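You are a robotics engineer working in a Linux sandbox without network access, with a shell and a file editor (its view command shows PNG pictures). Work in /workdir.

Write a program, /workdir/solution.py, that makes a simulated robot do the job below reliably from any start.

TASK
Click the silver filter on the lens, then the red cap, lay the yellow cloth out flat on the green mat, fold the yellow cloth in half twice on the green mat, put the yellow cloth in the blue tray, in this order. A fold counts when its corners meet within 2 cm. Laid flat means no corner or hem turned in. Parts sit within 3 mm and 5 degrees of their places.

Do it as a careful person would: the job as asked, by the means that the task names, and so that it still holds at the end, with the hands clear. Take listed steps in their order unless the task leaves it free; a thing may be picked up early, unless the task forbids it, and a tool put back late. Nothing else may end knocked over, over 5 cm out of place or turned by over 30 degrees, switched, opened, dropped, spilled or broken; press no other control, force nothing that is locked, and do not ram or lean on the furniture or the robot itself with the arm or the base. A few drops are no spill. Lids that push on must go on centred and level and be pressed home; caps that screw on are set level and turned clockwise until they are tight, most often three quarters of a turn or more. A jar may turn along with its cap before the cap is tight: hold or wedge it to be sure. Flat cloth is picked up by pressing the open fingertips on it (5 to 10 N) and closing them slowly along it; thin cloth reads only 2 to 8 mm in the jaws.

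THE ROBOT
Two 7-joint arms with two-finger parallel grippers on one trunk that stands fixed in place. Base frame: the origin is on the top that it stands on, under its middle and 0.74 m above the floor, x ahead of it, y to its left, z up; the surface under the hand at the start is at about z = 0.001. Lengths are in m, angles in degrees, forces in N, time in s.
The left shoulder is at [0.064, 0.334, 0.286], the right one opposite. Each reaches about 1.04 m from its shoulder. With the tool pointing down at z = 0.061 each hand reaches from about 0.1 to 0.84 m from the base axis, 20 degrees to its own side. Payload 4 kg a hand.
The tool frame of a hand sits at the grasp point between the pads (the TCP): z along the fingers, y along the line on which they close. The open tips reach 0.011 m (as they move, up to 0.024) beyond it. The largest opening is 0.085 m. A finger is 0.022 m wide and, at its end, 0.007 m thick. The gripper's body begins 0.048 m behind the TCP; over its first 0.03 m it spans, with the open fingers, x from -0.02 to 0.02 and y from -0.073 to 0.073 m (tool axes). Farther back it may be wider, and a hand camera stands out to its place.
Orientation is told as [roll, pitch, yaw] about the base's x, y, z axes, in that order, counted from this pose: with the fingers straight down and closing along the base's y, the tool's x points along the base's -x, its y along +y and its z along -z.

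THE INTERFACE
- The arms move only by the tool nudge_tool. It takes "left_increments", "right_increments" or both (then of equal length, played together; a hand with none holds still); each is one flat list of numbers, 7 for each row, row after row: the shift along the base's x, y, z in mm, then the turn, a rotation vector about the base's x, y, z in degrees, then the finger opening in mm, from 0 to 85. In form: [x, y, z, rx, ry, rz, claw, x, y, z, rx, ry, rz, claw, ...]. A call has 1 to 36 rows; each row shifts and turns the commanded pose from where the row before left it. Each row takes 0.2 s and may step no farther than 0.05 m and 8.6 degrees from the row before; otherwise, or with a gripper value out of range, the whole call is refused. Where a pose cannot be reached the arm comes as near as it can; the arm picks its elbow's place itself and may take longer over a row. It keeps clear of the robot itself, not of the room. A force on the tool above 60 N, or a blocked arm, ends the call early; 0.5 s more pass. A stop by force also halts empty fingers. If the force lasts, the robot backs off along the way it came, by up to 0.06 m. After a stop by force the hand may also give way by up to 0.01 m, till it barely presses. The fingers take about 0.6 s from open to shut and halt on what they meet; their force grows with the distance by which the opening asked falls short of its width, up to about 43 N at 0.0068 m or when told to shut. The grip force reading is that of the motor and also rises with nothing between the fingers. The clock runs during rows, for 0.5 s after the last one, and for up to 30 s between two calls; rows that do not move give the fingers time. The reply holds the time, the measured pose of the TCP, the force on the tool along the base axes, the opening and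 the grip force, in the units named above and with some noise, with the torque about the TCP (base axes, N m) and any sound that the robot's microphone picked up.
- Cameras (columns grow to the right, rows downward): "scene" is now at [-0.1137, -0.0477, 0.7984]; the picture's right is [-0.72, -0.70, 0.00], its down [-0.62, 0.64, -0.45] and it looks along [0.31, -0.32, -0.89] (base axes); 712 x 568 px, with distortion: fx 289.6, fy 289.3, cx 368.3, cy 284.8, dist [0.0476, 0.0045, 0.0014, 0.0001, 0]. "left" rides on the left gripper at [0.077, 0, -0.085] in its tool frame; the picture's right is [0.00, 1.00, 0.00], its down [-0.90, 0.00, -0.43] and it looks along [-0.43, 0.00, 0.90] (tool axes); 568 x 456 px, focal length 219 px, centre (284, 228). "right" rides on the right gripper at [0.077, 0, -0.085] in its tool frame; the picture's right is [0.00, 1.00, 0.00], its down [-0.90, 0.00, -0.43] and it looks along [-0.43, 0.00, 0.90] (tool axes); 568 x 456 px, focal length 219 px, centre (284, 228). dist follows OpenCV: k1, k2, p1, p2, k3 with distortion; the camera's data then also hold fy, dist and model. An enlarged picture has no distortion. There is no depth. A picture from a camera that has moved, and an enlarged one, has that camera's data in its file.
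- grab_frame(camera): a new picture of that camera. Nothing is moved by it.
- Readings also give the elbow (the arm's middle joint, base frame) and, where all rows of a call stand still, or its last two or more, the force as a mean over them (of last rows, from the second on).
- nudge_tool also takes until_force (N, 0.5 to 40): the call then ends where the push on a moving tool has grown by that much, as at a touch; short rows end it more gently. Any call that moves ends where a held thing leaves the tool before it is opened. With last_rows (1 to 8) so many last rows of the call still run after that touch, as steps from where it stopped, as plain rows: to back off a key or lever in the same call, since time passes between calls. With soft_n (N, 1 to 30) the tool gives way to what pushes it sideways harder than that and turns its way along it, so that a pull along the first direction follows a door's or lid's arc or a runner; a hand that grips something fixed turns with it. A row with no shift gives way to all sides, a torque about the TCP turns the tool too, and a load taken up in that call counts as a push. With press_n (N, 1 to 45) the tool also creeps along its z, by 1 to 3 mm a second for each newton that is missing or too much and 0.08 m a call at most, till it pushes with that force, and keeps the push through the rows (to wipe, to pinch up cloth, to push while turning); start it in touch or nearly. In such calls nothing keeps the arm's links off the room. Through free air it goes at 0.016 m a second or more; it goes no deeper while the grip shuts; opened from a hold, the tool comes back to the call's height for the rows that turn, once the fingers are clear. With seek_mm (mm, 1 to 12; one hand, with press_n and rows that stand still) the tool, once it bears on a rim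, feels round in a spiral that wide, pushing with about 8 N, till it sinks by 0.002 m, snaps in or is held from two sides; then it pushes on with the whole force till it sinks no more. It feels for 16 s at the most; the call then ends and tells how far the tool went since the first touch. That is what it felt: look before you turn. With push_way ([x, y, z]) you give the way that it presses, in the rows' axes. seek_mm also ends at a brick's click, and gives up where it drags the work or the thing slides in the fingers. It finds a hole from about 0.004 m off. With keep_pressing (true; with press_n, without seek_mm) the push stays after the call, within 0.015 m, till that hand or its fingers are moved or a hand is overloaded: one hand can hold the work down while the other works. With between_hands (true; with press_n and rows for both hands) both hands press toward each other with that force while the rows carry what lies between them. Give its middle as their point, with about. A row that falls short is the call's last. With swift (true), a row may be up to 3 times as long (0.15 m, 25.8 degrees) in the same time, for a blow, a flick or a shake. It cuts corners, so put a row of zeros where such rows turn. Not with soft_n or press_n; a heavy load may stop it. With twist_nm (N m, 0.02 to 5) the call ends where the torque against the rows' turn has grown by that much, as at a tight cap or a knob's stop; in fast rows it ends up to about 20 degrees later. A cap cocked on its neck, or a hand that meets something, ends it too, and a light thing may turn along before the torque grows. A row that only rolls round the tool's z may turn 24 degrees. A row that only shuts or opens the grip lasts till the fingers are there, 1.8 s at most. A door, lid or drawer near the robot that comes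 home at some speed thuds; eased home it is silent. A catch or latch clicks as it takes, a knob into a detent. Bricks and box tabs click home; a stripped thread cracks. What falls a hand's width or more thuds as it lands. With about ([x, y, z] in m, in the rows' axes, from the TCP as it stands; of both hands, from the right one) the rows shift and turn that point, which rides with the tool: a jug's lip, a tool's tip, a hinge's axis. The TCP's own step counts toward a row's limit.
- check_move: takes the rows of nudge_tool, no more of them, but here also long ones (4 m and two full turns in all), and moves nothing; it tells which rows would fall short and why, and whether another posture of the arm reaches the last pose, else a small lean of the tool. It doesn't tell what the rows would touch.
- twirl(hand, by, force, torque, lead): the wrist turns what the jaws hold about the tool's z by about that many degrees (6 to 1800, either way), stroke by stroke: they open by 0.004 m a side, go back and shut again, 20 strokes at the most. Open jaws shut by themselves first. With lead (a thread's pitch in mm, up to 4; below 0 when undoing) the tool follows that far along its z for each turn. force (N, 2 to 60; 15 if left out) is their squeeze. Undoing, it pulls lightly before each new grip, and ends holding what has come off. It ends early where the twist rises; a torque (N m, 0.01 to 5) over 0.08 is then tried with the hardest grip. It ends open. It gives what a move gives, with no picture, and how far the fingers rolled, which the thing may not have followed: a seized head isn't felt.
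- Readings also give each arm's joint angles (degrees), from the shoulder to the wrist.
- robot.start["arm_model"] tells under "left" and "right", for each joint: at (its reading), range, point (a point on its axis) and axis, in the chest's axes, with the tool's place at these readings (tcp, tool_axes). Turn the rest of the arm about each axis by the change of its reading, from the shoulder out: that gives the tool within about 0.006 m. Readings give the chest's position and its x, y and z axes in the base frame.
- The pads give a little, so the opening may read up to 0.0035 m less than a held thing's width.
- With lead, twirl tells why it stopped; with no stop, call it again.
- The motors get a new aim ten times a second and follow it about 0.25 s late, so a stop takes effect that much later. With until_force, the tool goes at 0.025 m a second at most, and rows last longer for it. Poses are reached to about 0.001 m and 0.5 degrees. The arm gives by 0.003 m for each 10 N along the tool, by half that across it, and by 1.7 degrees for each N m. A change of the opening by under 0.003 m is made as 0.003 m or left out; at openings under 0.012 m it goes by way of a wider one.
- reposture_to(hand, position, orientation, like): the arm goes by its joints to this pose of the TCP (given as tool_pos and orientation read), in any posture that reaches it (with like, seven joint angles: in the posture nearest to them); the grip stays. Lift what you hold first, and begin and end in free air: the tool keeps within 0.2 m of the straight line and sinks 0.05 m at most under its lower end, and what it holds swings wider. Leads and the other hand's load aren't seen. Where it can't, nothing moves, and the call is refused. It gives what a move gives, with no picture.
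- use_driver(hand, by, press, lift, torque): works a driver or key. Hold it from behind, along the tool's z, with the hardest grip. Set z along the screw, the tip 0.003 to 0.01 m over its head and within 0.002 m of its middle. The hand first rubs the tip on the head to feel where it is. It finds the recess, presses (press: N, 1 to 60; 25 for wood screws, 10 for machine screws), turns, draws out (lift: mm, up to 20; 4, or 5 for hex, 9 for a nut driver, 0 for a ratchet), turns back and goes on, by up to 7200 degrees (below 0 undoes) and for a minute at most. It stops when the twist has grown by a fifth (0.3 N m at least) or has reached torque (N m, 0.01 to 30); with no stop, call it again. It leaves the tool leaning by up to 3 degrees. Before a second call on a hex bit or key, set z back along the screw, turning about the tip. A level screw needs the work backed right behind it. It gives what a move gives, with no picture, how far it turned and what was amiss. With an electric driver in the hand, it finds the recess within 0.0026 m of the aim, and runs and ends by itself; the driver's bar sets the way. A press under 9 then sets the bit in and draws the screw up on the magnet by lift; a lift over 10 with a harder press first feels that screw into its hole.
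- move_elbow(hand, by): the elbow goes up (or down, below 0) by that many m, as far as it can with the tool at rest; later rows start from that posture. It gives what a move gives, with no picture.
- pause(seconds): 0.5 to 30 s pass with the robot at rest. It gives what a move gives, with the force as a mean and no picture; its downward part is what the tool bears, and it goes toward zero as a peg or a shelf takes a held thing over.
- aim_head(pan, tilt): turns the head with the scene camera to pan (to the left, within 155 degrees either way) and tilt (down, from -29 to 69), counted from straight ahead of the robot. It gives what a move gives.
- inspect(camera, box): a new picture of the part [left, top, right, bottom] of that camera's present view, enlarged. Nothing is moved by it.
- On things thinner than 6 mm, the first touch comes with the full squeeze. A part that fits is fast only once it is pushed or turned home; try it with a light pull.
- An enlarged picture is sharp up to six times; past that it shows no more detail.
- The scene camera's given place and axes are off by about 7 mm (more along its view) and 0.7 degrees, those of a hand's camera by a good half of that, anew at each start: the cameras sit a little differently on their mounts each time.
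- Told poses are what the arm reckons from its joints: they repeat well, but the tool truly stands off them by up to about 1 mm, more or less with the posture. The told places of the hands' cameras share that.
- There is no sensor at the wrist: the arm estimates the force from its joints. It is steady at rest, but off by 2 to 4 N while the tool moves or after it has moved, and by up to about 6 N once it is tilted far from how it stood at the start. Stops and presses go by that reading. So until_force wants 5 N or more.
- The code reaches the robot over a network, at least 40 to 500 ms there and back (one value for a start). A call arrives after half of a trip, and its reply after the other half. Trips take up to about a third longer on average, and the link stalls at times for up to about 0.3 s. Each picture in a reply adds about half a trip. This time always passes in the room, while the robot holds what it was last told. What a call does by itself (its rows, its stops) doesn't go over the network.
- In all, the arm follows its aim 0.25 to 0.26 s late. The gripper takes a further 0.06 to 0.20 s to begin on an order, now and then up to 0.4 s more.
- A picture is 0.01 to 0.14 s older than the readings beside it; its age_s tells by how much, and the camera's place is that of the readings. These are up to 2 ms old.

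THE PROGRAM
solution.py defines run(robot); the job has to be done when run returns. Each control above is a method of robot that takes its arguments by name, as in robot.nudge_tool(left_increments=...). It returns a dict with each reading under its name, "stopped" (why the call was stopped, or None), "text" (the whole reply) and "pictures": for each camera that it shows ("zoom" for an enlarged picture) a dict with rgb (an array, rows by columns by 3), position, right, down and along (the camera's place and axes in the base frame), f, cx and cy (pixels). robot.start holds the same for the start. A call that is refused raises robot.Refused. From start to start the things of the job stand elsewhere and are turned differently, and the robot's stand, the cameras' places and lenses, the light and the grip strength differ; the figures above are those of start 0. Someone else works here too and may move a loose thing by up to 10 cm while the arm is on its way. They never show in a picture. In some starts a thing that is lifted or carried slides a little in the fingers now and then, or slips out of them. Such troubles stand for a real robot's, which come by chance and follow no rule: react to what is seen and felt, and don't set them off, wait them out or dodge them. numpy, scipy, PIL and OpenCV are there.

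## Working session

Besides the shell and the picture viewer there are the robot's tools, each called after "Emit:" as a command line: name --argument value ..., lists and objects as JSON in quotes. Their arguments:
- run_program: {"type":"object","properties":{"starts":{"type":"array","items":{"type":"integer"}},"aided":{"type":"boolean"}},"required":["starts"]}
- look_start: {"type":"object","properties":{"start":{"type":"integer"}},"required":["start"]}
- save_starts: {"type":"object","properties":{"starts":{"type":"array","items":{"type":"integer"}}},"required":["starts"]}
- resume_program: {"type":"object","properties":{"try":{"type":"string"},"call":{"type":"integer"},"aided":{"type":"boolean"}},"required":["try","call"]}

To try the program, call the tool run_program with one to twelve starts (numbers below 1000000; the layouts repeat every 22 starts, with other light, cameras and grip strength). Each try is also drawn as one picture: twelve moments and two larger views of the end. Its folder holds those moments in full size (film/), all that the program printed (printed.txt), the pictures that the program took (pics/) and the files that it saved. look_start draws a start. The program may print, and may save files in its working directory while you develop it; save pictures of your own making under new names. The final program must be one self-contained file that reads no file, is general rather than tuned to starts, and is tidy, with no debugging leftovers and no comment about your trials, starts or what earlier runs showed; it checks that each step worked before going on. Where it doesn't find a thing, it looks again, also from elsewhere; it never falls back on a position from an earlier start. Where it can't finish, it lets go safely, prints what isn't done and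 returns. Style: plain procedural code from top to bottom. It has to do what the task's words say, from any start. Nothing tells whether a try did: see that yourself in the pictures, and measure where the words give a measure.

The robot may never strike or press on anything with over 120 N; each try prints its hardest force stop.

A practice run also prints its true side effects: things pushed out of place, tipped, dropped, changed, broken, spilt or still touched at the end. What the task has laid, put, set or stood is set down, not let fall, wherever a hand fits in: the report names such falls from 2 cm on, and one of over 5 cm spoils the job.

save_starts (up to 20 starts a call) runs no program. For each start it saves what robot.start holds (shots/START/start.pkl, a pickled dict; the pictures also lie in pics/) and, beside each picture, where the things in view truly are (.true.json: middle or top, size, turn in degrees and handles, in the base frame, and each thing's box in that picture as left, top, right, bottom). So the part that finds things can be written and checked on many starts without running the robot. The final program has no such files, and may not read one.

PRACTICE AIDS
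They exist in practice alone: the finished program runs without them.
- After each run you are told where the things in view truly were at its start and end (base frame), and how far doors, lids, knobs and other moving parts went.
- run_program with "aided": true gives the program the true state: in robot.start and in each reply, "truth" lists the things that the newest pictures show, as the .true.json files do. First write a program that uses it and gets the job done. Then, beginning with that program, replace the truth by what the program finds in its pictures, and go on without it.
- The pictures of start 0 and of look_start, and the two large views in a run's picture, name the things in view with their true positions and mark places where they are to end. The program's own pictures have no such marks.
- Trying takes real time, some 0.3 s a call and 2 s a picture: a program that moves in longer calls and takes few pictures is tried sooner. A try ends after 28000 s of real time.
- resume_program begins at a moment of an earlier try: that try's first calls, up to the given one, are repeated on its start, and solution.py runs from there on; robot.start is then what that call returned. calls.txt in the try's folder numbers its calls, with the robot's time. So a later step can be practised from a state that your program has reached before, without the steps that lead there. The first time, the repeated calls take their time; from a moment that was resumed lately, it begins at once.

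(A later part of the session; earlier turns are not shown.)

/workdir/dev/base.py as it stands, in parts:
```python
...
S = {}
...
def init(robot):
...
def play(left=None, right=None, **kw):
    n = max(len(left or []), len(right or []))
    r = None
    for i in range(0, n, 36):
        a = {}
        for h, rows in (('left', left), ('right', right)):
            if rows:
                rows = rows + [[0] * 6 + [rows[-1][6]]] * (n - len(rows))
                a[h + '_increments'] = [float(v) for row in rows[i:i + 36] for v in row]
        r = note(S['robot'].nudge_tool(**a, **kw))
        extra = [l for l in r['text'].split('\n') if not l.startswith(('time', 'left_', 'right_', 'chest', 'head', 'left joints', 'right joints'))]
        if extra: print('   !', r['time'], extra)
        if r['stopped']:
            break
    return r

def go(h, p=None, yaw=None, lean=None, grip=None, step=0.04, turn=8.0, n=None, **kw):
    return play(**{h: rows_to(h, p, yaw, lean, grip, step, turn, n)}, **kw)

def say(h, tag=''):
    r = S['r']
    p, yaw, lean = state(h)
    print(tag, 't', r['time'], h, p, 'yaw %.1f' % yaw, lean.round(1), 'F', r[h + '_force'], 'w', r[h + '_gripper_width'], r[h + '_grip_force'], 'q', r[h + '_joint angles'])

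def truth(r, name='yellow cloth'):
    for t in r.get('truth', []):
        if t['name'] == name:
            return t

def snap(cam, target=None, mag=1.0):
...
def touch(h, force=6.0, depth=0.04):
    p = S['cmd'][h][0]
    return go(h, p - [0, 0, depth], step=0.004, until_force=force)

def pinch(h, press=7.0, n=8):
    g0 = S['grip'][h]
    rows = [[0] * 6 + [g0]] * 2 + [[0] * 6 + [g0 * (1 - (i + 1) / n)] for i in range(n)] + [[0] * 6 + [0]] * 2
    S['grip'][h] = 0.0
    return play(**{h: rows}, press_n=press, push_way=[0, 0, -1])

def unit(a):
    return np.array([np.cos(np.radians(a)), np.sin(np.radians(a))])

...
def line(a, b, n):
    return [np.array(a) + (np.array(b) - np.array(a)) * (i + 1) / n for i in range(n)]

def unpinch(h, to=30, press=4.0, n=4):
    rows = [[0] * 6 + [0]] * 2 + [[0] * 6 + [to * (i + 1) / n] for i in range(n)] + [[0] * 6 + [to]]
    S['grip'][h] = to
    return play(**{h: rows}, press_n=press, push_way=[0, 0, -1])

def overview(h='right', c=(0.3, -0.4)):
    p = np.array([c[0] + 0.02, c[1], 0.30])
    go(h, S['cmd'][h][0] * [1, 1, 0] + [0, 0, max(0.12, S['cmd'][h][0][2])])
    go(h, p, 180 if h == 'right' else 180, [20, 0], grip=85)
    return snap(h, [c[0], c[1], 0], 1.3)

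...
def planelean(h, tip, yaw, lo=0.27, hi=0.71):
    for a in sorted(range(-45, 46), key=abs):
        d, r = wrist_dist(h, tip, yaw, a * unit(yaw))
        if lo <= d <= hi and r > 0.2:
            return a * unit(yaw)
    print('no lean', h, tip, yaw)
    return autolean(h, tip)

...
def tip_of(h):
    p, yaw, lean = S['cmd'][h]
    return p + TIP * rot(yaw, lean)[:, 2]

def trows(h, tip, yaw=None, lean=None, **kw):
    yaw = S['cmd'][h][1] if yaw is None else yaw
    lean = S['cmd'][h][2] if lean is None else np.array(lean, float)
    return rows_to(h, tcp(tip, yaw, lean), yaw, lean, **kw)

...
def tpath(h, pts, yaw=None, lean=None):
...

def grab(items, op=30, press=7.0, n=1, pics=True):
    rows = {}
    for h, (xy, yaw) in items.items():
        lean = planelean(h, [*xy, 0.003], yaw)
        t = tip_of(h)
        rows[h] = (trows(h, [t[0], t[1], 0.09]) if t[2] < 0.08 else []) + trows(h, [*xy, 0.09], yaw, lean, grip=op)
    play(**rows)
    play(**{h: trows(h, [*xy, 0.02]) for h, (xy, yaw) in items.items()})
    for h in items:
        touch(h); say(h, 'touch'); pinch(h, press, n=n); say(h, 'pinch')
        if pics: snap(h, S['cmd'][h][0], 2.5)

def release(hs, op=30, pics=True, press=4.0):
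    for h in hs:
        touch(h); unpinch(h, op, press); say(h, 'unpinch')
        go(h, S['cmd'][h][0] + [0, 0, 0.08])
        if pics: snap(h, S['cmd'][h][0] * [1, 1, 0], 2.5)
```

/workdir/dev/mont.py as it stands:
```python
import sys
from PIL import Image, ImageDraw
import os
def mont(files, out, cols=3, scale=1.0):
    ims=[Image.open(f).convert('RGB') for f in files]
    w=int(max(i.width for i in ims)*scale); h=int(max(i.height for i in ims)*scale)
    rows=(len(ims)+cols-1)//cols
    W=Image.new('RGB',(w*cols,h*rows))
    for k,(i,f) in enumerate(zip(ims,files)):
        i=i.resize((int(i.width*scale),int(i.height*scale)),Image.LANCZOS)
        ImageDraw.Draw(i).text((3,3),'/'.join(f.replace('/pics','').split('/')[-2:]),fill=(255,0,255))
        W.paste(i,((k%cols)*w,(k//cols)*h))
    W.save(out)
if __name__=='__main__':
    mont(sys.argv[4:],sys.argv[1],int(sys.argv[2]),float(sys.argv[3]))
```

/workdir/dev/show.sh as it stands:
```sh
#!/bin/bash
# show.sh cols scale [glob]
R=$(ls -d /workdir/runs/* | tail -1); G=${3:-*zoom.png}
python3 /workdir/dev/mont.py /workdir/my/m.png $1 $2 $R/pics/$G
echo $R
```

Emit:
resume_program --try "runs/008_start0" --call 26 --aided true

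```text
start 0: the program ran to its end; ended at 192 s after 82 calls; force stops 0; side effects: none; picture: runs/010_start0/film.png
truly, at the start (base frame, m): zoom lens middle [0.356, -0.072, 0.033], turned 12.0 degrees; silver filter middle [0.258, -0.094, 0.011], turned -125.0 degrees; red cap middle [0.036, -0.14, 0.008], turned 4.0 degrees; yellow cloth middle [0.236, -0.431, 0.012], its own corners [[0.076, -0.447, 0.014], [0.157, -0.63, 0.003], [0.346, -0.377, 0.003], [0.374, -0.277, 0.01]], 43% lying open; green mat top [0.228, -0.43, 0.002], turned 90.0 degrees; lens tray top [0.14, -0.83, 0.004], turned -93.0 degrees; dust blower middle [0.568, -0.37, 0.063], turned 90.0 degrees; white stock carton middle [0.558, -0.6, 0.038], turned -84.0 degrees; dusting brush middle [0.548, -0.481, 0.004], turned -65.0 degrees; white stock carton middle [0.57, -0.678, 0.038], turned -93.0 degrees; white stock carton middle [0.563, -0.24, 0.03], turned -86.0 degrees; white stock carton middle [0.558, -0.756, 0.038], turned -88.0 degrees
truly, at the end (base frame, m): zoom lens middle [0.356, -0.072, 0.033], turned 12.0 degrees; silver filter middle [0.258, -0.094, 0.011], turned -125.0 degrees; red cap middle [0.036, -0.14, 0.008], turned 4.0 degrees; yellow cloth middle [0.264, -0.374, 0.007], its own corners [[0.136, -0.516, 0.007], [0.408, -0.552, 0.003], [0.381, -0.201, 0.004], [0.19, -0.189, 0.015]], 66% lying open; green mat top [0.228, -0.43, 0.002], turned 90.0 degrees; lens tray top [0.14, -0.83, 0.004], turned -93.0 degrees; white stock carton middle [0.563, -0.24, 0.03], turned -86.0 degrees; dust blower middle [0.568, -0.37, 0.063], turned 90.0 degrees; white stock carton middle [0.558, -0.6, 0.038], turned -84.0 degrees; white stock carton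 middle [0.57, -0.678, 0.038], turned -93.0 degrees; dusting brush middle [0.548, -0.481, 0.004], turned -65.0 degrees; blue tray middle [0.14, -0.83, 0.014], turned -93.0 degrees; white stock carton middle [0.558, -0.756, 0.038], turned -88.0 degrees; white stock carton middle [0.57, -0.834, 0.038], turned -99.0 degrees; blue patch plug middle [0.138, 0.095, 0.008], turned -25.0 degrees; yellow patch plug middle [0.068, 0.075, 0.008], turned -25.0 degrees
eft hand): the force on the tool changed by as much as was asked; the commanded pose now lies on the row's line, as far along as the tool got"]
RES 34 5 1 dt 2.5 0.0017 43.4 [1.1, 0.6, 4.9] [0.3426, -0.2413, 0.0275] [-0.2, 0.5, 135.4]
   cloth [[0.134, -0.52, 0.007], [0.406, -0.556, 0.003], [0.355, -0.222, 0.012], [0.186, -0.193, 0.015]] 0.64 top 0.038
   cloth [[0.134, -0.52, 0.007], [0.406, -0.556, 0.003], [0.372, -0.205, 0.004], [0.186, -0.192, 0.015]] 0.66 top 0.038
   ! 135.3 ["stopped in row 4 (left hand): the force on the tool changed by as much as was asked; the commanded pose now lies on the row's line, as far along as the tool got"]
RES 20 10 1 dt 6.1 0.0007 0.4 [1.0, -0.3, 9.1] [0.3496, -0.2308, 0.0276] [-0.1, 0.1, 135.2]
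   cloth [[0.134, -0.52, 0.007], [0.406, -0.556, 0.003], [0.365, -0.215, 0.012], [0.186, -0.193, 0.015]] 0.65 top 0.038
   cloth [[0.134, -0.52, 0.007], [0.406, -0.556, 0.003], [0.378, -0.206, 0.005], [0.186, -0.193, 0.015]] 0.66 top 0.038
   ! 151.3 ["stopped in row 4 (left hand): the force on the tool changed by as much as was asked; the commanded pose now lies on the row's line, as far along as the tool got"]
RES 26 14 1 dt 6.1 0.002 6.6 [0.2, 3.3, 14.0] [0.3541, -0.2339, 0.0276] [-0.2, 0.5, 135.0]
   cloth [[0.135, -0.517, 0.007], [0.406, -0.555, 0.003], [0.368, -0.217, 0.012], [0.19, -0.189, 0.015]] 0.65 top 0.038
   cloth [[0.135, -0.517, 0.007], [0.406, -0.555, 0.003], [0.38, -0.205, 0.005], [0.19, -0.189, 0.015]] 0.66 top 0.038
   ! 165.1 ["stopped in row 5 (left hand): the force on the tool changed by as much as was asked; the commanded pose now lies on the row's line, as far along as the tool got"]
RES 26 7 8 dt 3.7 0.0014 42.8 [2.5, 1.8, 6.7] [0.3548, -0.2324, 0.0276] [0.0, 0.3, 135.4]
   cloth [[0.136, -0.516, 0.007], [0.408, -0.552, 0.003], [0.369, -0.215, 0.012], [0.19, -0.189, 0.015]] 0.65 top 0.037
   cloth [[0.136, -0.516, 0.007], [0.408, -0.552, 0.003], [0.38, -0.203, 0.004], [0.19, -0.189, 0.015]] 0.66 top 0.037
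   ! 181.6 ["stopped in row 5 (left hand): the force on the tool changed by as much as was asked; the commanded pose now lies on the row's line, as far along as the tool got"]
RES 26 7 1 dt 6.1 0.0017 7.3 [0.8, 1.2, 6.9] [0.3562, -0.2311, 0.0273] [-0.4, 0.2, 134.8]
   cloth [[0.136, -0.516, 0.007], [0.408, -0.552, 0.003], [0.369, -0.213, 0.012], [0.19, -0.189, 0.015]] 0.65 top 0.037
   cloth [[0.136, -0.516, 0.007], [0.408, -0.552, 0.003], [0.381, -0.201, 0.004], [0.19, -0.189, 0.015]] 0.66 top 0.037
```

```bash
cd /workdir; dev/show.sh 6 0.55; grep RES runs/010*/printed.txt
```

```text
/workdir/runs/010_start0
RES 26 7 1 dt 1.7 0.0 33.7 [1.4, 0.8, 6.0] [0.3389, -0.2545, 0.0276] [0.1, 0.2, 135.4]
RES 26 10 1 dt 2.3 0.0014 28.3 [0.0, 1.5, 10.2] [0.3403, -0.2542, 0.0277] [0.1, 0.1, 135.2]
RES 26 10 6 dt 3.0 0.0014 43.0 [2.1, 2.9, 8.9] [0.3404, -0.2533, 0.0275] [0.1, 0.5, 135.3]
RES 34 7 1 dt 2.5 0.0017 42.8 [1.2, 1.7, 7.3] [0.3389, -0.2549, 0.0277] [-0.1, 0.3, 135.0]
RES 34 10 1 dt 2.5 0.0017 42.6 [2.8, 2.0, 9.1] [0.3424, -0.248, 0.0275] [-0.1, 0.1, 135.2]
RES 34 5 1 dt 2.5 0.0017 43.4 [1.1, 0.6, 4.9] [0.3426, -0.2413, 0.0275] [-0.2, 0.5, 135.4]
RES 20 10 1 dt 6.1 0.0007 0.4 [1.0, -0.3, 9.1] [0.3496, -0.2308, 0.0276] [-0.1, 0.1, 135.2]
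RES 26 14 1 dt 6.1 0.002 6.6 [0.2, 3.3, 14.0] [0.3541, -0.2339, 0.0276] [-0.2, 0.5, 135.0]
RES 26 7 8 dt 3.7 0.0014 42.8 [2.5, 1.8, 6.7] [0.3548, -0.2324, 0.0276] [0.0, 0.3, 135.4]
RES 26 7 1 dt 6.1 0.0017 7.3 [0.8, 1.2, 6.9] [0.3562, -0.2311, 0.0273] [-0.4, 0.2, 134.8]
```

View /workdir/my/m.png

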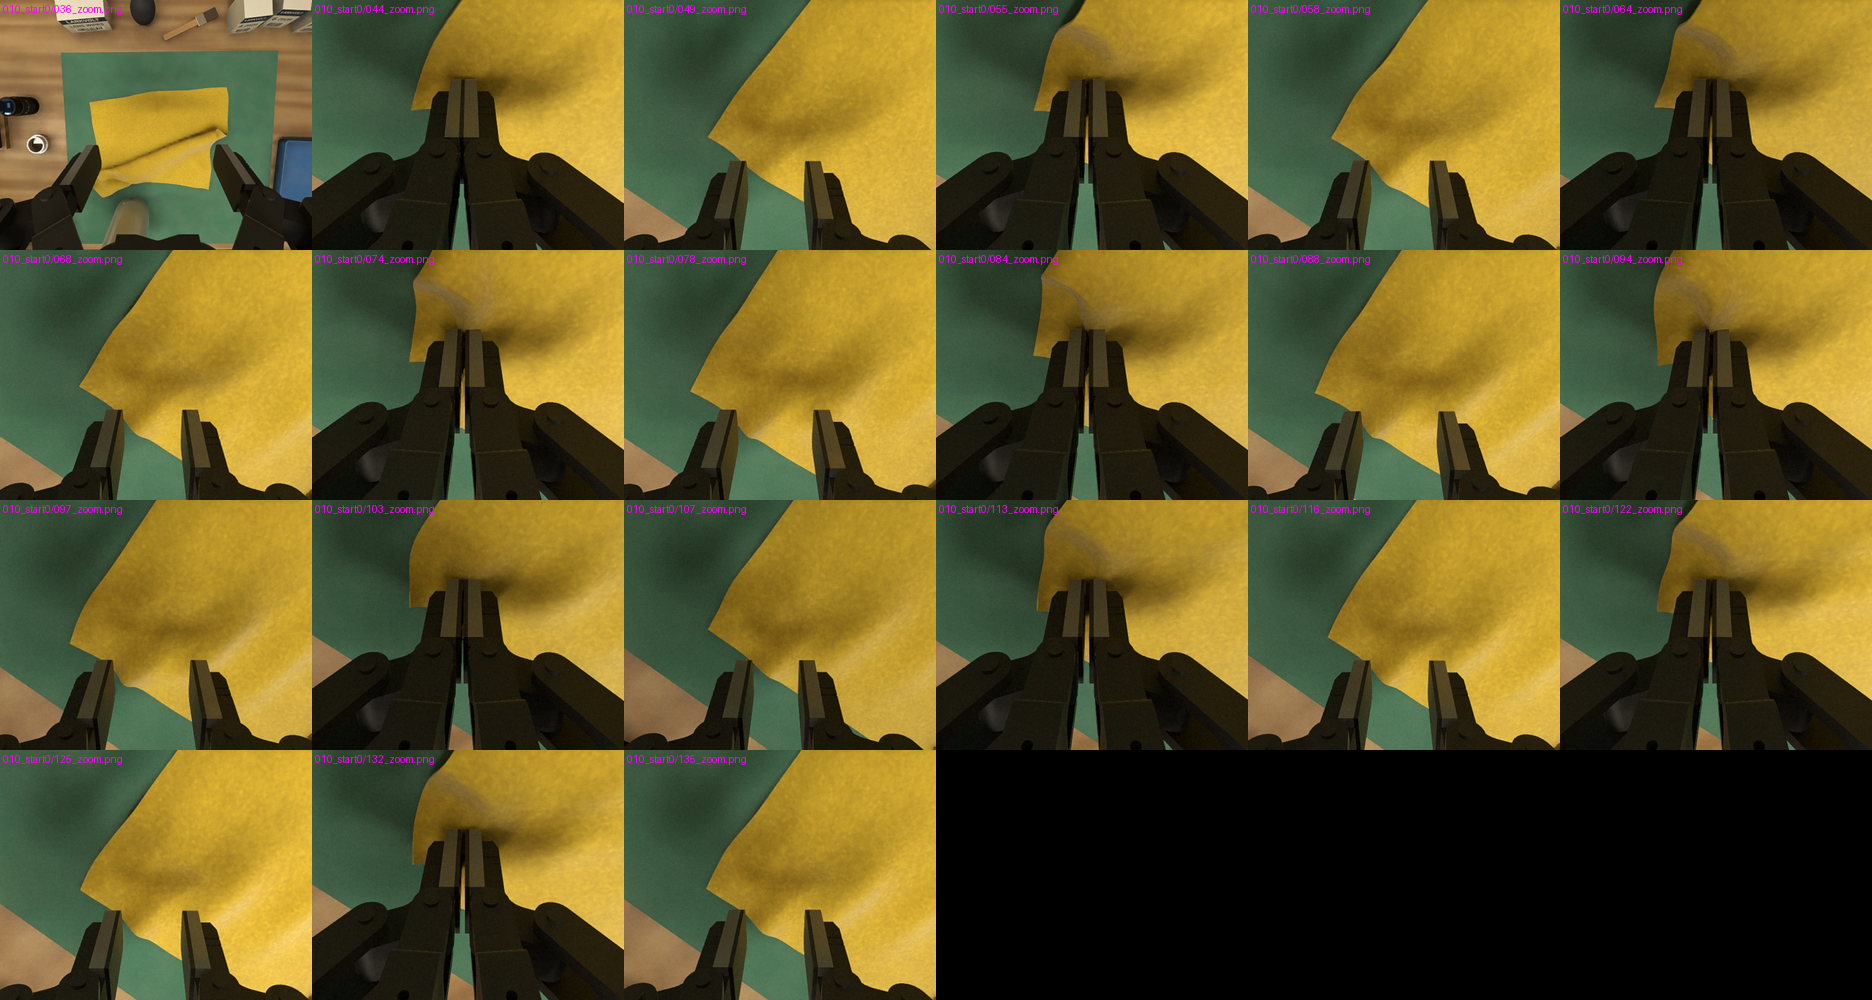

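```bash
cd /workdir; python3 - <<'EOF'
s=open('dev/base.py').read()
s=s.replace("def grab(items, op=30, press=7.0, n=1, pics=True):","def grab(items, op=34, press=9.0, n=5, pics=True):")
s=s.replace("""        touch(h); say(h, 'touch'); pinch(h, press, n=n); say(h, 'pinch')
""","""        for k in range(3):
            touch(h); pinch(h, press, n=n); say(h, 'pinch')
            if S['r'][h + '_gripper_width'] > 0.001: break
            unpinch(h, op); go(h, S['cmd'][h][0] + [0, 0, 0.012])
""")
s=s.replace("""        if extra: print('   !', r['time'], extra)""","""        if extra and 'as much as was asked' not in extra[0]: print('   !', r['time'], extra)""")
s=s.replace("def release(hs, op=30,","def release(hs, op=34,")
s=s.replace("""    p = np.array([c[0] + 0.02, c[1], 0.30])""","""    p = np.array([c[0] - 0.1, c[1], 0.36])""")
s=s.replace("[20, 0], grip=85)","[-10, 0], grip=85)")
open('dev/base.py','w').write(s)
EOF
cat > dev/e5.py <<'EOF'
def overview(h='right', c=(0.3, -0.4)):
    p = np.array([c[0] + 0.06, c[1] - 0.02, 0.36])
    go(h, S['cmd'][h][0] * [1, 1, 0] + [0, 0, max(0.12, S['cmd'][h][0][2])])
    go(h, p, 90, [0, -10], grip=85)
    return snap(h, [c[0], c[1], 0], 1.6)

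def run(robot):
    init(robot)
    C = np.array(truth(robot.grab_frame(camera='right'))['own_corners'])
    grab({'right': (C[1, :2] + 0.042 * unit(137), 137 + 90), 'left': (C[2, :2] + 0.042 * unit(-135), -135 + 270)}, pics=False)
    pr, pl = tip_of('right'), tip_of('left')
    d = np.linalg.norm(pr - pl) - 0.004; print('d', d)
    y = -0.37
    ar, al = np.array([0.30, y - d / 2, 0.3]), np.array([0.30, y + d / 2, 0.3])
    play(right=tpath('right', line(pr, ar, 14), 225, [0, 10]), left=tpath('left', line(pl, al, 14), 135, [0, -10]))
    br, bl = np.array([0.135, y - d / 2, 0.36]), np.array([0.135, y + d / 2, 0.36])
    play(right=tpath('right', line(ar, br, 10), None, [0, 20]), left=tpath('left', line(al, bl, 10), None, [0, -20]))
    say('left'); say('right')
    snap('scene', [0.2, y, 0.2], 1.7)
    cr, cl = np.array([0.455, y - d / 2, 0.015]), np.array([0.455, y + d / 2, 0.015])
    mr, ml = np.array([0.15, y - d / 2, 0.33]), np.array([0.15, y + d / 2, 0.33])
    play(right=tpath('right', line(br, mr, 3) + line(mr, cr, 24), None, [0, 0]), left=tpath('left', line(bl, ml, 3) + line(ml, cl, 24), None, [0, 0]))
    say('left'); say('right')
    snap('scene', [0.3, y, 0.0], 2.5)
    release(['right', 'left'])
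    go('left', [0.3, 0, 0.25])
    overview(c=(0.3, -0.37))
EOF
cat dev/base.py dev/e5.py > solution.py
```

```text
(no output)
```

Emit:
resume_program --try "runs/008_start0" --call 26 --aided true

```text
start 0: the program ran to its end; ended at 139 s after 35 calls; force stops 0; side effects: none; picture: runs/011_start0/film.png
truly, at the start (base frame, m): zoom lens middle [0.356, -0.072, 0.033], turned 12.0 degrees; silver filter middle [0.258, -0.094, 0.011], turned -125.0 degrees; red cap middle [0.036, -0.14, 0.008], turned 4.0 degrees; yellow cloth middle [0.236, -0.431, 0.012], its own corners [[0.076, -0.447, 0.014], [0.157, -0.63, 0.003], [0.346, -0.377, 0.003], [0.374, -0.277, 0.01]], 43% lying open; green mat top [0.228, -0.43, 0.002], turned 90.0 degrees; lens tray top [0.14, -0.83, 0.004], turned -93.0 degrees; dust blower middle [0.568, -0.37, 0.063], turned 90.0 degrees; white stock carton middle [0.558, -0.6, 0.038], turned -84.0 degrees; dusting brush middle [0.548, -0.481, 0.004], turned -65.0 degrees; white stock carton middle [0.57, -0.678, 0.038], turned -93.0 degrees; white stock carton middle [0.563, -0.24, 0.03], turned -86.0 degrees; white stock carton middle [0.558, -0.756, 0.038], turned -88.0 degrees
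truly, at the end (base frame, m): zoom lens middle [0.356, -0.072, 0.033], turned 12.0 degrees; silver filter middle [0.258, -0.094, 0.011], turned -125.0 degrees; red cap middle [0.036, -0.14, 0.008], turned 4.0 degrees; yellow cloth middle [0.282, -0.477, 0.018], its own corners [[0.19, -0.542, 0.015], [0.444, -0.509, 0.006], [0.285, -0.478, 0.003], [0.185, -0.359, 0.004]], 34% lying open; green mat top [0.228, -0.43, 0.002], turned 90.0 degrees; lens tray top [0.14, -0.83, 0.004], turned -93.0 degrees; blue patch plug middle [0.138, 0.095, 0.008], turned -25.0 degrees; green patch plug middle [0.103, 0.12, 0.008], turned -25.0 degrees; yellow patch plug middle [0.068, 0.075, 0.008], turned -25.0 degrees; white patch plug middle [0.033, 0.13, 0.008], turned -25.0 degrees; dust blower middle [0.568, -0.37, 0.063], turned 90.0 degrees; red patch plug middle [-0.002, 0.085, 0.008], turned -25.0 degrees; wiring chart middle [0.517, 0.315, 0.133], turned -90.0 degrees; dusting brush middle [0.548, -0.481, 0.004], turned -65.0 degrees; white stock carton middle [0.563, -0.24, 0.03], turned -86.0 degrees; white stock carton middle [0.558, -0.6, 0.038], turned -84.0 degrees
pinch t 65.0 right [ 0.3691 -0.5482  0.0277] yaw 227.3 [0.4 0. ] F [-2.1, -0.8, 10.5] w 0.0024 42.5 q [-43.1, 37.1, -10.4, 119.5, 14.8, 24.2, 68.6]
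pinch t 70.6 left [ 0.3366 -0.2588  0.0276] yaw 135.3 [0.3 0. ] F [1.3, -0.2, 8.9] w 0.0 30.8 q [75.0, 63.3, 25.7, 56.4, -25.1, 64.9, -6.9]
pinch t 83.8 left [ 0.3372 -0.258   0.0273] yaw 134.8 [0.4 0.2] F [1.2, 1.5, 8.6] w 0.0 23.4 q [74.8, 63.3, 25.2, 56.4, -24.3, 64.8, -6.8]
pinch t 91.8 left [ 0.3375 -0.2577  0.0274] yaw 134.9 [0.5 0.1] F [2.1, 0.8, 9.2] w 0.0 30.3 q [74.6, 63.1, 24.7, 56.6, -23.8, 64.5, -7.0]
d 0.29032750691962006
 t 106.7 left [ 0.1355 -0.2172  0.3827] yaw 135.4 [  0.  -19.8] F [-1.2, -0.7, 0.2] w 0.034 0.1 q [97.0, 19.1, 25.3, 74.1, -14.1, 69.6, -27.1]
 t 106.7 right [ 0.1352 -0.5232  0.3821] yaw 224.9 [ 0.4 20.2] F [-1.6, -3.1, 1.4] w 0.002 43.0 q [-78.9, -0.5, -2.3, 96.6, -5.1, 103.3, 121.2]
   cloth [[0.092, -0.537, 0.056], [0.15, -0.517, 0.333], [0.209, -0.519, 0.077], [0.191, -0.36, 0.003]] 0.16 top 0.373
 t 113.5 left [ 0.4545 -0.2242  0.0384] yaw 135.1 [-0.1 -0.2] F [0.1, 0.3, -1.0] w 0.034 0.1 q [62.1, 66.9, 24.2, 44.8, -23.6, 71.7, 0.5]
 t 113.5 right [ 0.4546 -0.5161  0.0383] yaw 225.1 [-0.7  0.1] F [-2.9, -1.7, -0.2] w 0.002 43.3 q [-32.1, 40.2, -10.0, 107.0, 11.7, 34.6, 59.7]
   cloth [[0.19, -0.542, 0.016], [0.445, -0.508, 0.005], [0.284, -0.478, 0.003], [0.185, -0.359, 0.004]] 0.34 top 0.056
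unpinch t 122.6 right [ 0.4544 -0.5159  0.0266] yaw 225.0 [-0.5  0.1] F [-3.9, -1.8, 4.4] w 0.034 0.1 q [-31.8, 41.4, -9.5, 107.5, 12.1, 32.5, 59.2]
   cloth [[0.19, -0.542, 0.015], [0.444, -0.509, 0.006], [0.285, -0.478, 0.003], [0.185, -0.359, 0.004]] 0.34 top 0.055
unpinch t 129.8 left [ 0.4544 -0.2251  0.0253] yaw 134.9 [ 0.1 -0.4] F [-0.5, -1.1, 2.2] w 0.034 0.0 q [62.2, 67.6, 23.7, 45.7, -23.5, 69.7, 0.7]
   cloth [[0.19, -0.542, 0.015], [0.444, -0.509, 0.006], [0.285, -0.478, 0.003], [0.185, -0.359, 0.004]] 0.34 top 0.055
   cloth [[0.19, -0.542, 0.015], [0.444, -0.509, 0.006], [0.285, -0.478, 0.003], [0.185, -0.359, 0.004]] 0.34 top 0.055
```

```bash
cd /workdir; dev/show.sh 3 1
```

```text
/workdir/runs/011_start0
```

View /workdir/my/m.png

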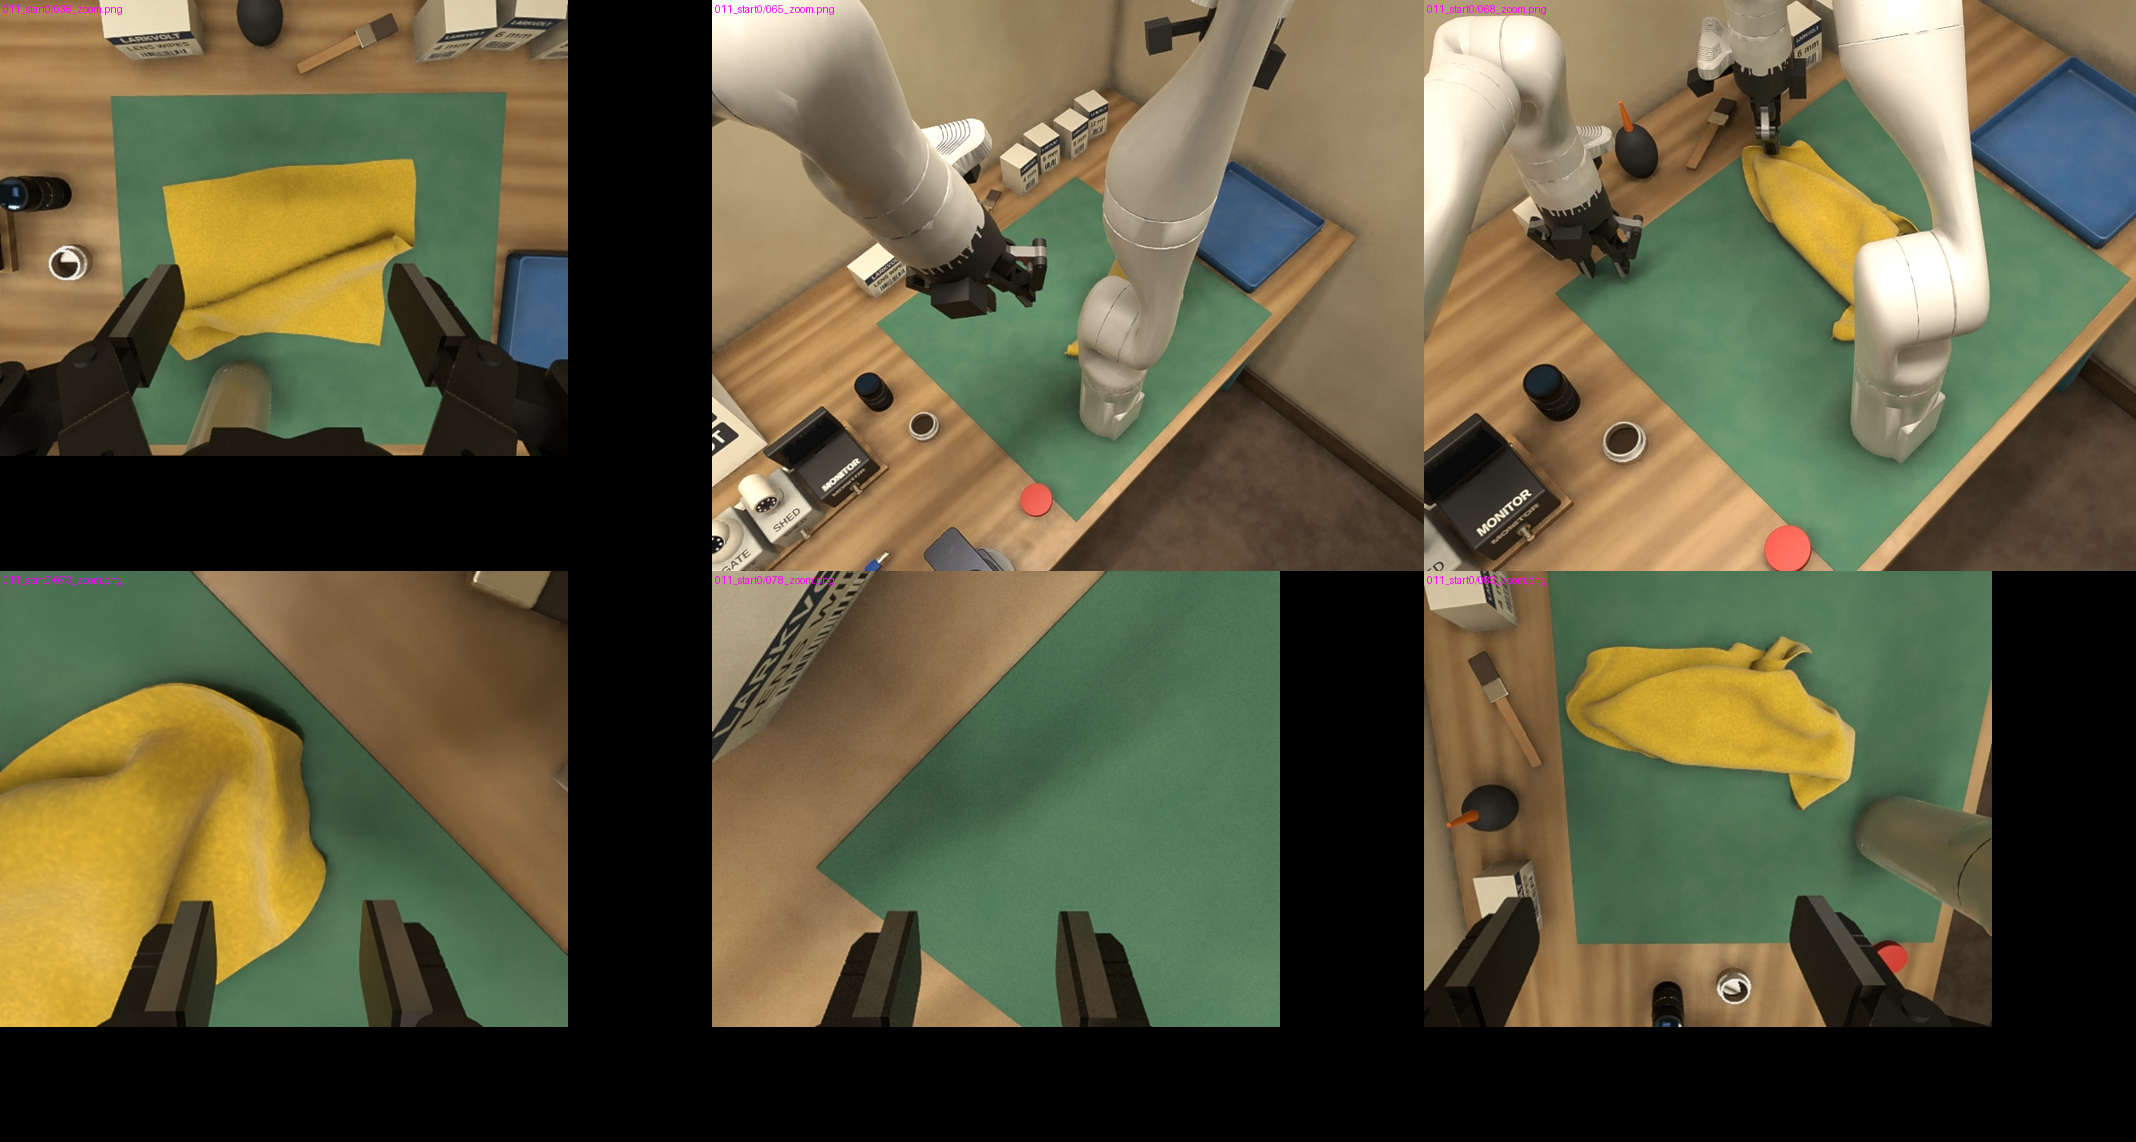

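```bash
cd /workdir; cat >> dev/base.py <<'EOF'

def pinch3(h, inward=None, press=9.0, n=4):
    g0 = S['grip'][h]
    v = np.zeros(2) if inward is None else unit(inward)
    gs = [g0 - (g0 - 12) * (i + 1) / n for i in range(n)] + [0]
    rows = [[0] * 6 + [g0]] * 2
    last = g0
    for g in gs:
        rows.append([*(v * (last - g) / 2), 0, 0, 0, 0, g]); last = g
    rows += [[0] * 7]
    S['grip'][h] = 0.0
    return play(**{h: rows}, press_n=press, push_way=[0, 0, -1])

def unpinch3(h, inward=None, to=34, press=4.0, n=4):
    v = np.zeros(2) if inward is None else unit(inward)
    gs = [12] + [12 + (to - 12) * (i + 1) / n for i in range(n)]
    rows = [[0] * 7] * 2
    last = 0
    for g in gs:
        rows.append([*(v * (last - g) / 2), 0, 0, 0, 0, g]); last = g
    rows += [[0] * 6 + [to]]
    S['grip'][h] = to
    return play(**{h: rows}, press_n=press, push_way=[0, 0, -1])

def grab(items, op=34, press=9.0, pics=True):
    rows = {}
    for h, (xy, yaw, inward) in items.items():
        lean = planelean(h, [*xy, 0.003], yaw)
        t = tip_of(h)
        rows[h] = (trows(h, [t[0], t[1], 0.09]) if t[2] < 0.08 else []) + trows(h, [*xy, 0.09], yaw, lean, grip=op)
    play(**rows)
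    play(**{h: trows(h, [*v[0], 0.016]) for h, v in items.items()})
    for h, (xy, yaw, inward) in items.items():
        for k in range(3):
            touch(h); pinch3(h, inward, press); say(h, 'pinch'); print('   M', S['r'][h + '_moment'])
            if pics: snap(h, S['cmd'][h][0], 2.5)
            if S['r'][h + '_gripper_width'] > 0.001: break
            unpinch3(h, inward, op); go(h, S['cmd'][h][0] + [0, 0, 0.012])
        else:
            raise SystemExit

def release(items, op=34, pics=True, press=4.0):
    for h, inward in items.items():
        touch(h); unpinch3(h, inward, op, press); say(h, 'unpinch')
        go(h, S['cmd'][h][0] + [0, 0, 0.08])
        if pics: snap(h, S['cmd'][h][0] * [1, 1, 0], 2.5)

def overview(h='right', c=(0.3, -0.4)):
    p = np.array([c[0], c[1] - 0.07, 0.36])
    go(h, S['cmd'][h][0] * [1, 1, 0] + [0, 0, max(0.12, S['cmd'][h][0][2])])
    go(h, p, 90, [0, 15], grip=85)
    return snap(h, [c[0], c[1], 0], 1.6)
EOF
cat > dev/e5.py <<'EOF'
def run(robot):
    init(robot)
    C = np.array(truth(robot.grab_frame(camera='right'))['own_corners'])
    grab({'right': (C[1, :2] + 0.042 * unit(137), 137 + 90, 137), 'left': (C[2, :2] + 0.042 * unit(-135), -135 + 270, -135)})
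    pr, pl = tip_of('right'), tip_of('left')
    d = np.linalg.norm(pr - pl) - 0.002; print('d', d)
    y = -0.37
    ar, al = np.array([0.30, y - d / 2, 0.3]), np.array([0.30, y + d / 2, 0.3])
    play(right=tpath('right', line(pr, ar, 14), 225, [0, 10]), left=tpath('left', line(pl, al, 14), 135, [0, -10]))
    br, bl = np.array([0.135, y - d / 2, 0.34]), np.array([0.135, y + d / 2, 0.34])
    play(right=tpath('right', line(ar, br, 10), None, [0, 20]), left=tpath('left', line(al, bl, 10), None, [0, -20]))
    say('left'); say('right')
    snap('scene', [0.2, y, 0.2], 1.7)
    cr, cl = np.array([0.44, y - d / 2, 0.015]), np.array([0.44, y + d / 2, 0.015])
    mr, ml = np.array([0.15, y - d / 2, 0.31]), np.array([0.15, y + d / 2, 0.31])
    play(right=tpath('right', line(br, mr, 3) + line(mr, cr, 24), None, [0, 0]), left=tpath('left', line(bl, ml, 3) + line(ml, cl, 24), None, [0, 0]))
    say('left'); say('right')
    snap('scene', [0.3, y, 0.0], 2.5)
    release({'right': 135, 'left': -135})
    go('left', [0.3, 0, 0.25])
    overview(c=(0.3, -0.37))
EOF
cat dev/base.py dev/e5.py > solution.py
```

```text
(no output)
```

Emit:
resume_program --try "runs/008_start0" --call 26 --aided true

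```text
start 0: the program ran to its end; ended at 104 s after 27 calls; force stops 0; side effects: none; picture: runs/012_start0/film.png
truly, at the start (base frame, m): zoom lens middle [0.356, -0.072, 0.033], turned 12.0 degrees; silver filter middle [0.258, -0.094, 0.011], turned -125.0 degrees; red cap middle [0.036, -0.14, 0.008], turned 4.0 degrees; yellow cloth middle [0.236, -0.431, 0.012], its own corners [[0.076, -0.447, 0.014], [0.157, -0.63, 0.003], [0.346, -0.377, 0.003], [0.374, -0.277, 0.01]], 43% lying open; green mat top [0.228, -0.43, 0.002], turned 90.0 degrees; lens tray top [0.14, -0.83, 0.004], turned -93.0 degrees; dust blower middle [0.568, -0.37, 0.063], turned 90.0 degrees; white stock carton middle [0.558, -0.6, 0.038], turned -84.0 degrees; dusting brush middle [0.548, -0.481, 0.004], turned -65.0 degrees; white stock carton middle [0.57, -0.678, 0.038], turned -93.0 degrees; white stock carton middle [0.563, -0.24, 0.03], turned -86.0 degrees; white stock carton middle [0.558, -0.756, 0.038], turned -88.0 degrees
truly, at the end (base frame, m): zoom lens middle [0.356, -0.072, 0.033], turned 12.0 degrees; silver filter middle [0.258, -0.094, 0.011], turned -125.0 degrees; red cap middle [0.036, -0.14, 0.008], turned 4.0 degrees; yellow cloth middle [0.313, -0.374, 0.003], its own corners [[0.135, -0.557, 0.01], [0.476, -0.538, 0.003], [0.478, -0.193, 0.003], [0.137, -0.205, 0.005]], 98% lying open; green mat top [0.228, -0.43, 0.002], turned 90.0 degrees; lens tray top [0.14, -0.83, 0.004], turned -93.0 degrees; blue patch plug middle [0.138, 0.095, 0.008], turned -25.0 degrees; green patch plug middle [0.103, 0.12, 0.008], turned -25.0 degrees; yellow patch plug middle [0.068, 0.075, 0.008], turned -25.0 degrees; white patch plug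 middle [0.033, 0.13, 0.008], turned -25.0 degrees; red patch plug middle [-0.002, 0.085, 0.008], turned -25.0 degrees; wiring chart middle [0.517, 0.315, 0.133], turned -90.0 degrees; white stock carton middle [0.563, -0.24, 0.03], turned -86.0 degrees; dust blower middle [0.568, -0.37, 0.063], turned 90.0 degrees; dusting brush middle [0.548, -0.481, 0.004], turned -65.0 degrees; white stock carton middle [0.558, -0.6, 0.038], turned -84.0 degrees
pinch t 63.9 right [ 0.3577 -0.5378  0.0277] yaw 227.2 [ 0.7 -0.4] F [-1.2, -4.4, 10.9] w 0.0024 7.0 q [-42.2, 35.9, -9.6, 122.9, 15.2, 21.5, 67.5]
   M [0.22, -0.55, 0.13]
   cloth [[0.13, -0.534, 0.007], [0.379, -0.556, 0.003], [0.363, -0.227, 0.004], [0.165, -0.21, 0.015]] 0.63 top 0.049
pinch t 68.9 left [ 0.327  -0.2677  0.0278] yaw 135.2 [0.6 0.1] F [3.7, 2.9, 9.3] w 0.0024 4.9 q [76.2, 63.8, 25.9, 55.2, -24.8, 65.4, -8.4]
   M [-0.02, -0.03, -0.04]
   cloth [[0.13, -0.534, 0.007], [0.379, -0.556, 0.003], [0.337, -0.245, 0.004], [0.17, -0.207, 0.015]] 0.62 top 0.047
d 0.27013824267807457
 t 76.1 left [ 0.1356 -0.2266  0.3622] yaw 134.7 [ -0.2 -20. ] F [-1.1, -0.7, -0.2] w 0.0024 4.6 q [97.6, 20.7, 26.4, 75.9, -15.9, 66.6, -25.0]
 t 76.1 right [ 0.1355 -0.5139  0.3617] yaw 225.0 [-0.2 20.4] F [-2.2, -1.0, -0.1] w 0.0024 6.8 q [-77.6, -1.1, -2.0, 101.1, -4.9, 99.8, 120.6]
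   cloth [[0.084, -0.551, 0.037], [0.147, -0.505, 0.31], [0.146, -0.207, 0.326], [0.123, -0.213, 0.031]] 0.17 top 0.359
 t 83.6 left [ 0.4407 -0.2353  0.04  ] yaw 134.6 [ 0.3 -0.1] F [-0.4, 0.3, -0.1] w 0.0024 4.6 q [63.6, 66.8, 23.7, 44.6, -22.8, 71.6, -0.9]
 t 83.6 right [ 0.4395 -0.5052  0.0395] yaw 225.1 [ 0.2 -0.1] F [-3.1, -0.9, 1.8] w 0.0024 7.1 q [-31.8, 38.2, -9.8, 111.5, 11.6, 31.0, 59.2]
   cloth [[0.123, -0.552, 0.01], [0.44, -0.512, 0.003], [0.45, -0.205, 0.007], [0.139, -0.201, 0.004]] 0.95 top 0.026
unpinch t 87.9 right [ 0.4517 -0.5168  0.028 ] yaw 225.1 [ 0.3 -0.1] F [-2.9, -0.6, 1.4] w 0.034 0.1 q [-32.2, 40.8, -9.5, 108.8, 12.1, 31.1, 59.7]
   cloth [[0.133, -0.557, 0.01], [0.474, -0.539, 0.003], [0.451, -0.207, 0.004], [0.137, -0.205, 0.005]] 0.97 top 0.024
unpinch t 93.5 left [ 0.4515 -0.2252  0.0266] yaw 134.4 [ 0.1 -0.6] F [-0.8, -1.8, 4.5] w 0.0343 0.4 q [62.2, 67.0, 22.8, 46.6, -22.8, 69.1, 1.1]
   cloth [[0.135, -0.557, 0.01], [0.476, -0.538, 0.003], [0.478, -0.193, 0.003], [0.137, -0.205, 0.005]] 0.98 top 0.014
   cloth [[0.135, -0.557, 0.01], [0.476, -0.538, 0.003], [0.478, -0.193, 0.003], [0.137, -0.205, 0.005]] 0.98 top 0.014
```

```bash
cd /workdir; dev/show.sh 4 0.8; head -8 runs/012*/printed.txt
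```

```text
/workdir/runs/012_start0
pinch t 63.9 right [ 0.3577 -0.5378  0.0277] yaw 227.2 [ 0.7 -0.4] F [-1.2, -4.4, 10.9] w 0.0024 7.0 q [-42.2, 35.9, -9.6, 122.9, 15.2, 21.5, 67.5]
   M [0.22, -0.55, 0.13]
   cloth [[0.13, -0.534, 0.007], [0.379, -0.556, 0.003], [0.363, -0.227, 0.004], [0.165, -0.21, 0.015]] 0.63 top 0.049
pinch t 68.9 left [ 0.327  -0.2677  0.0278] yaw 135.2 [0.6 0.1] F [3.7, 2.9, 9.3] w 0.0024 4.9 q [76.2, 63.8, 25.9, 55.2, -24.8, 65.4, -8.4]
   M [-0.02, -0.03, -0.04]
   cloth [[0.13, -0.534, 0.007], [0.379, -0.556, 0.003], [0.337, -0.245, 0.004], [0.17, -0.207, 0.015]] 0.62 top 0.047
d 0.27013824267807457
 t 76.1 left [ 0.1356 -0.2266  0.3622] yaw 134.7 [ -0.2 -20. ] F [-1.1, -0.7, -0.2] w 0.0024 4.6 q [97.6, 20.7, 26.4, 75.9, -15.9, 66.6, -25.0]
```

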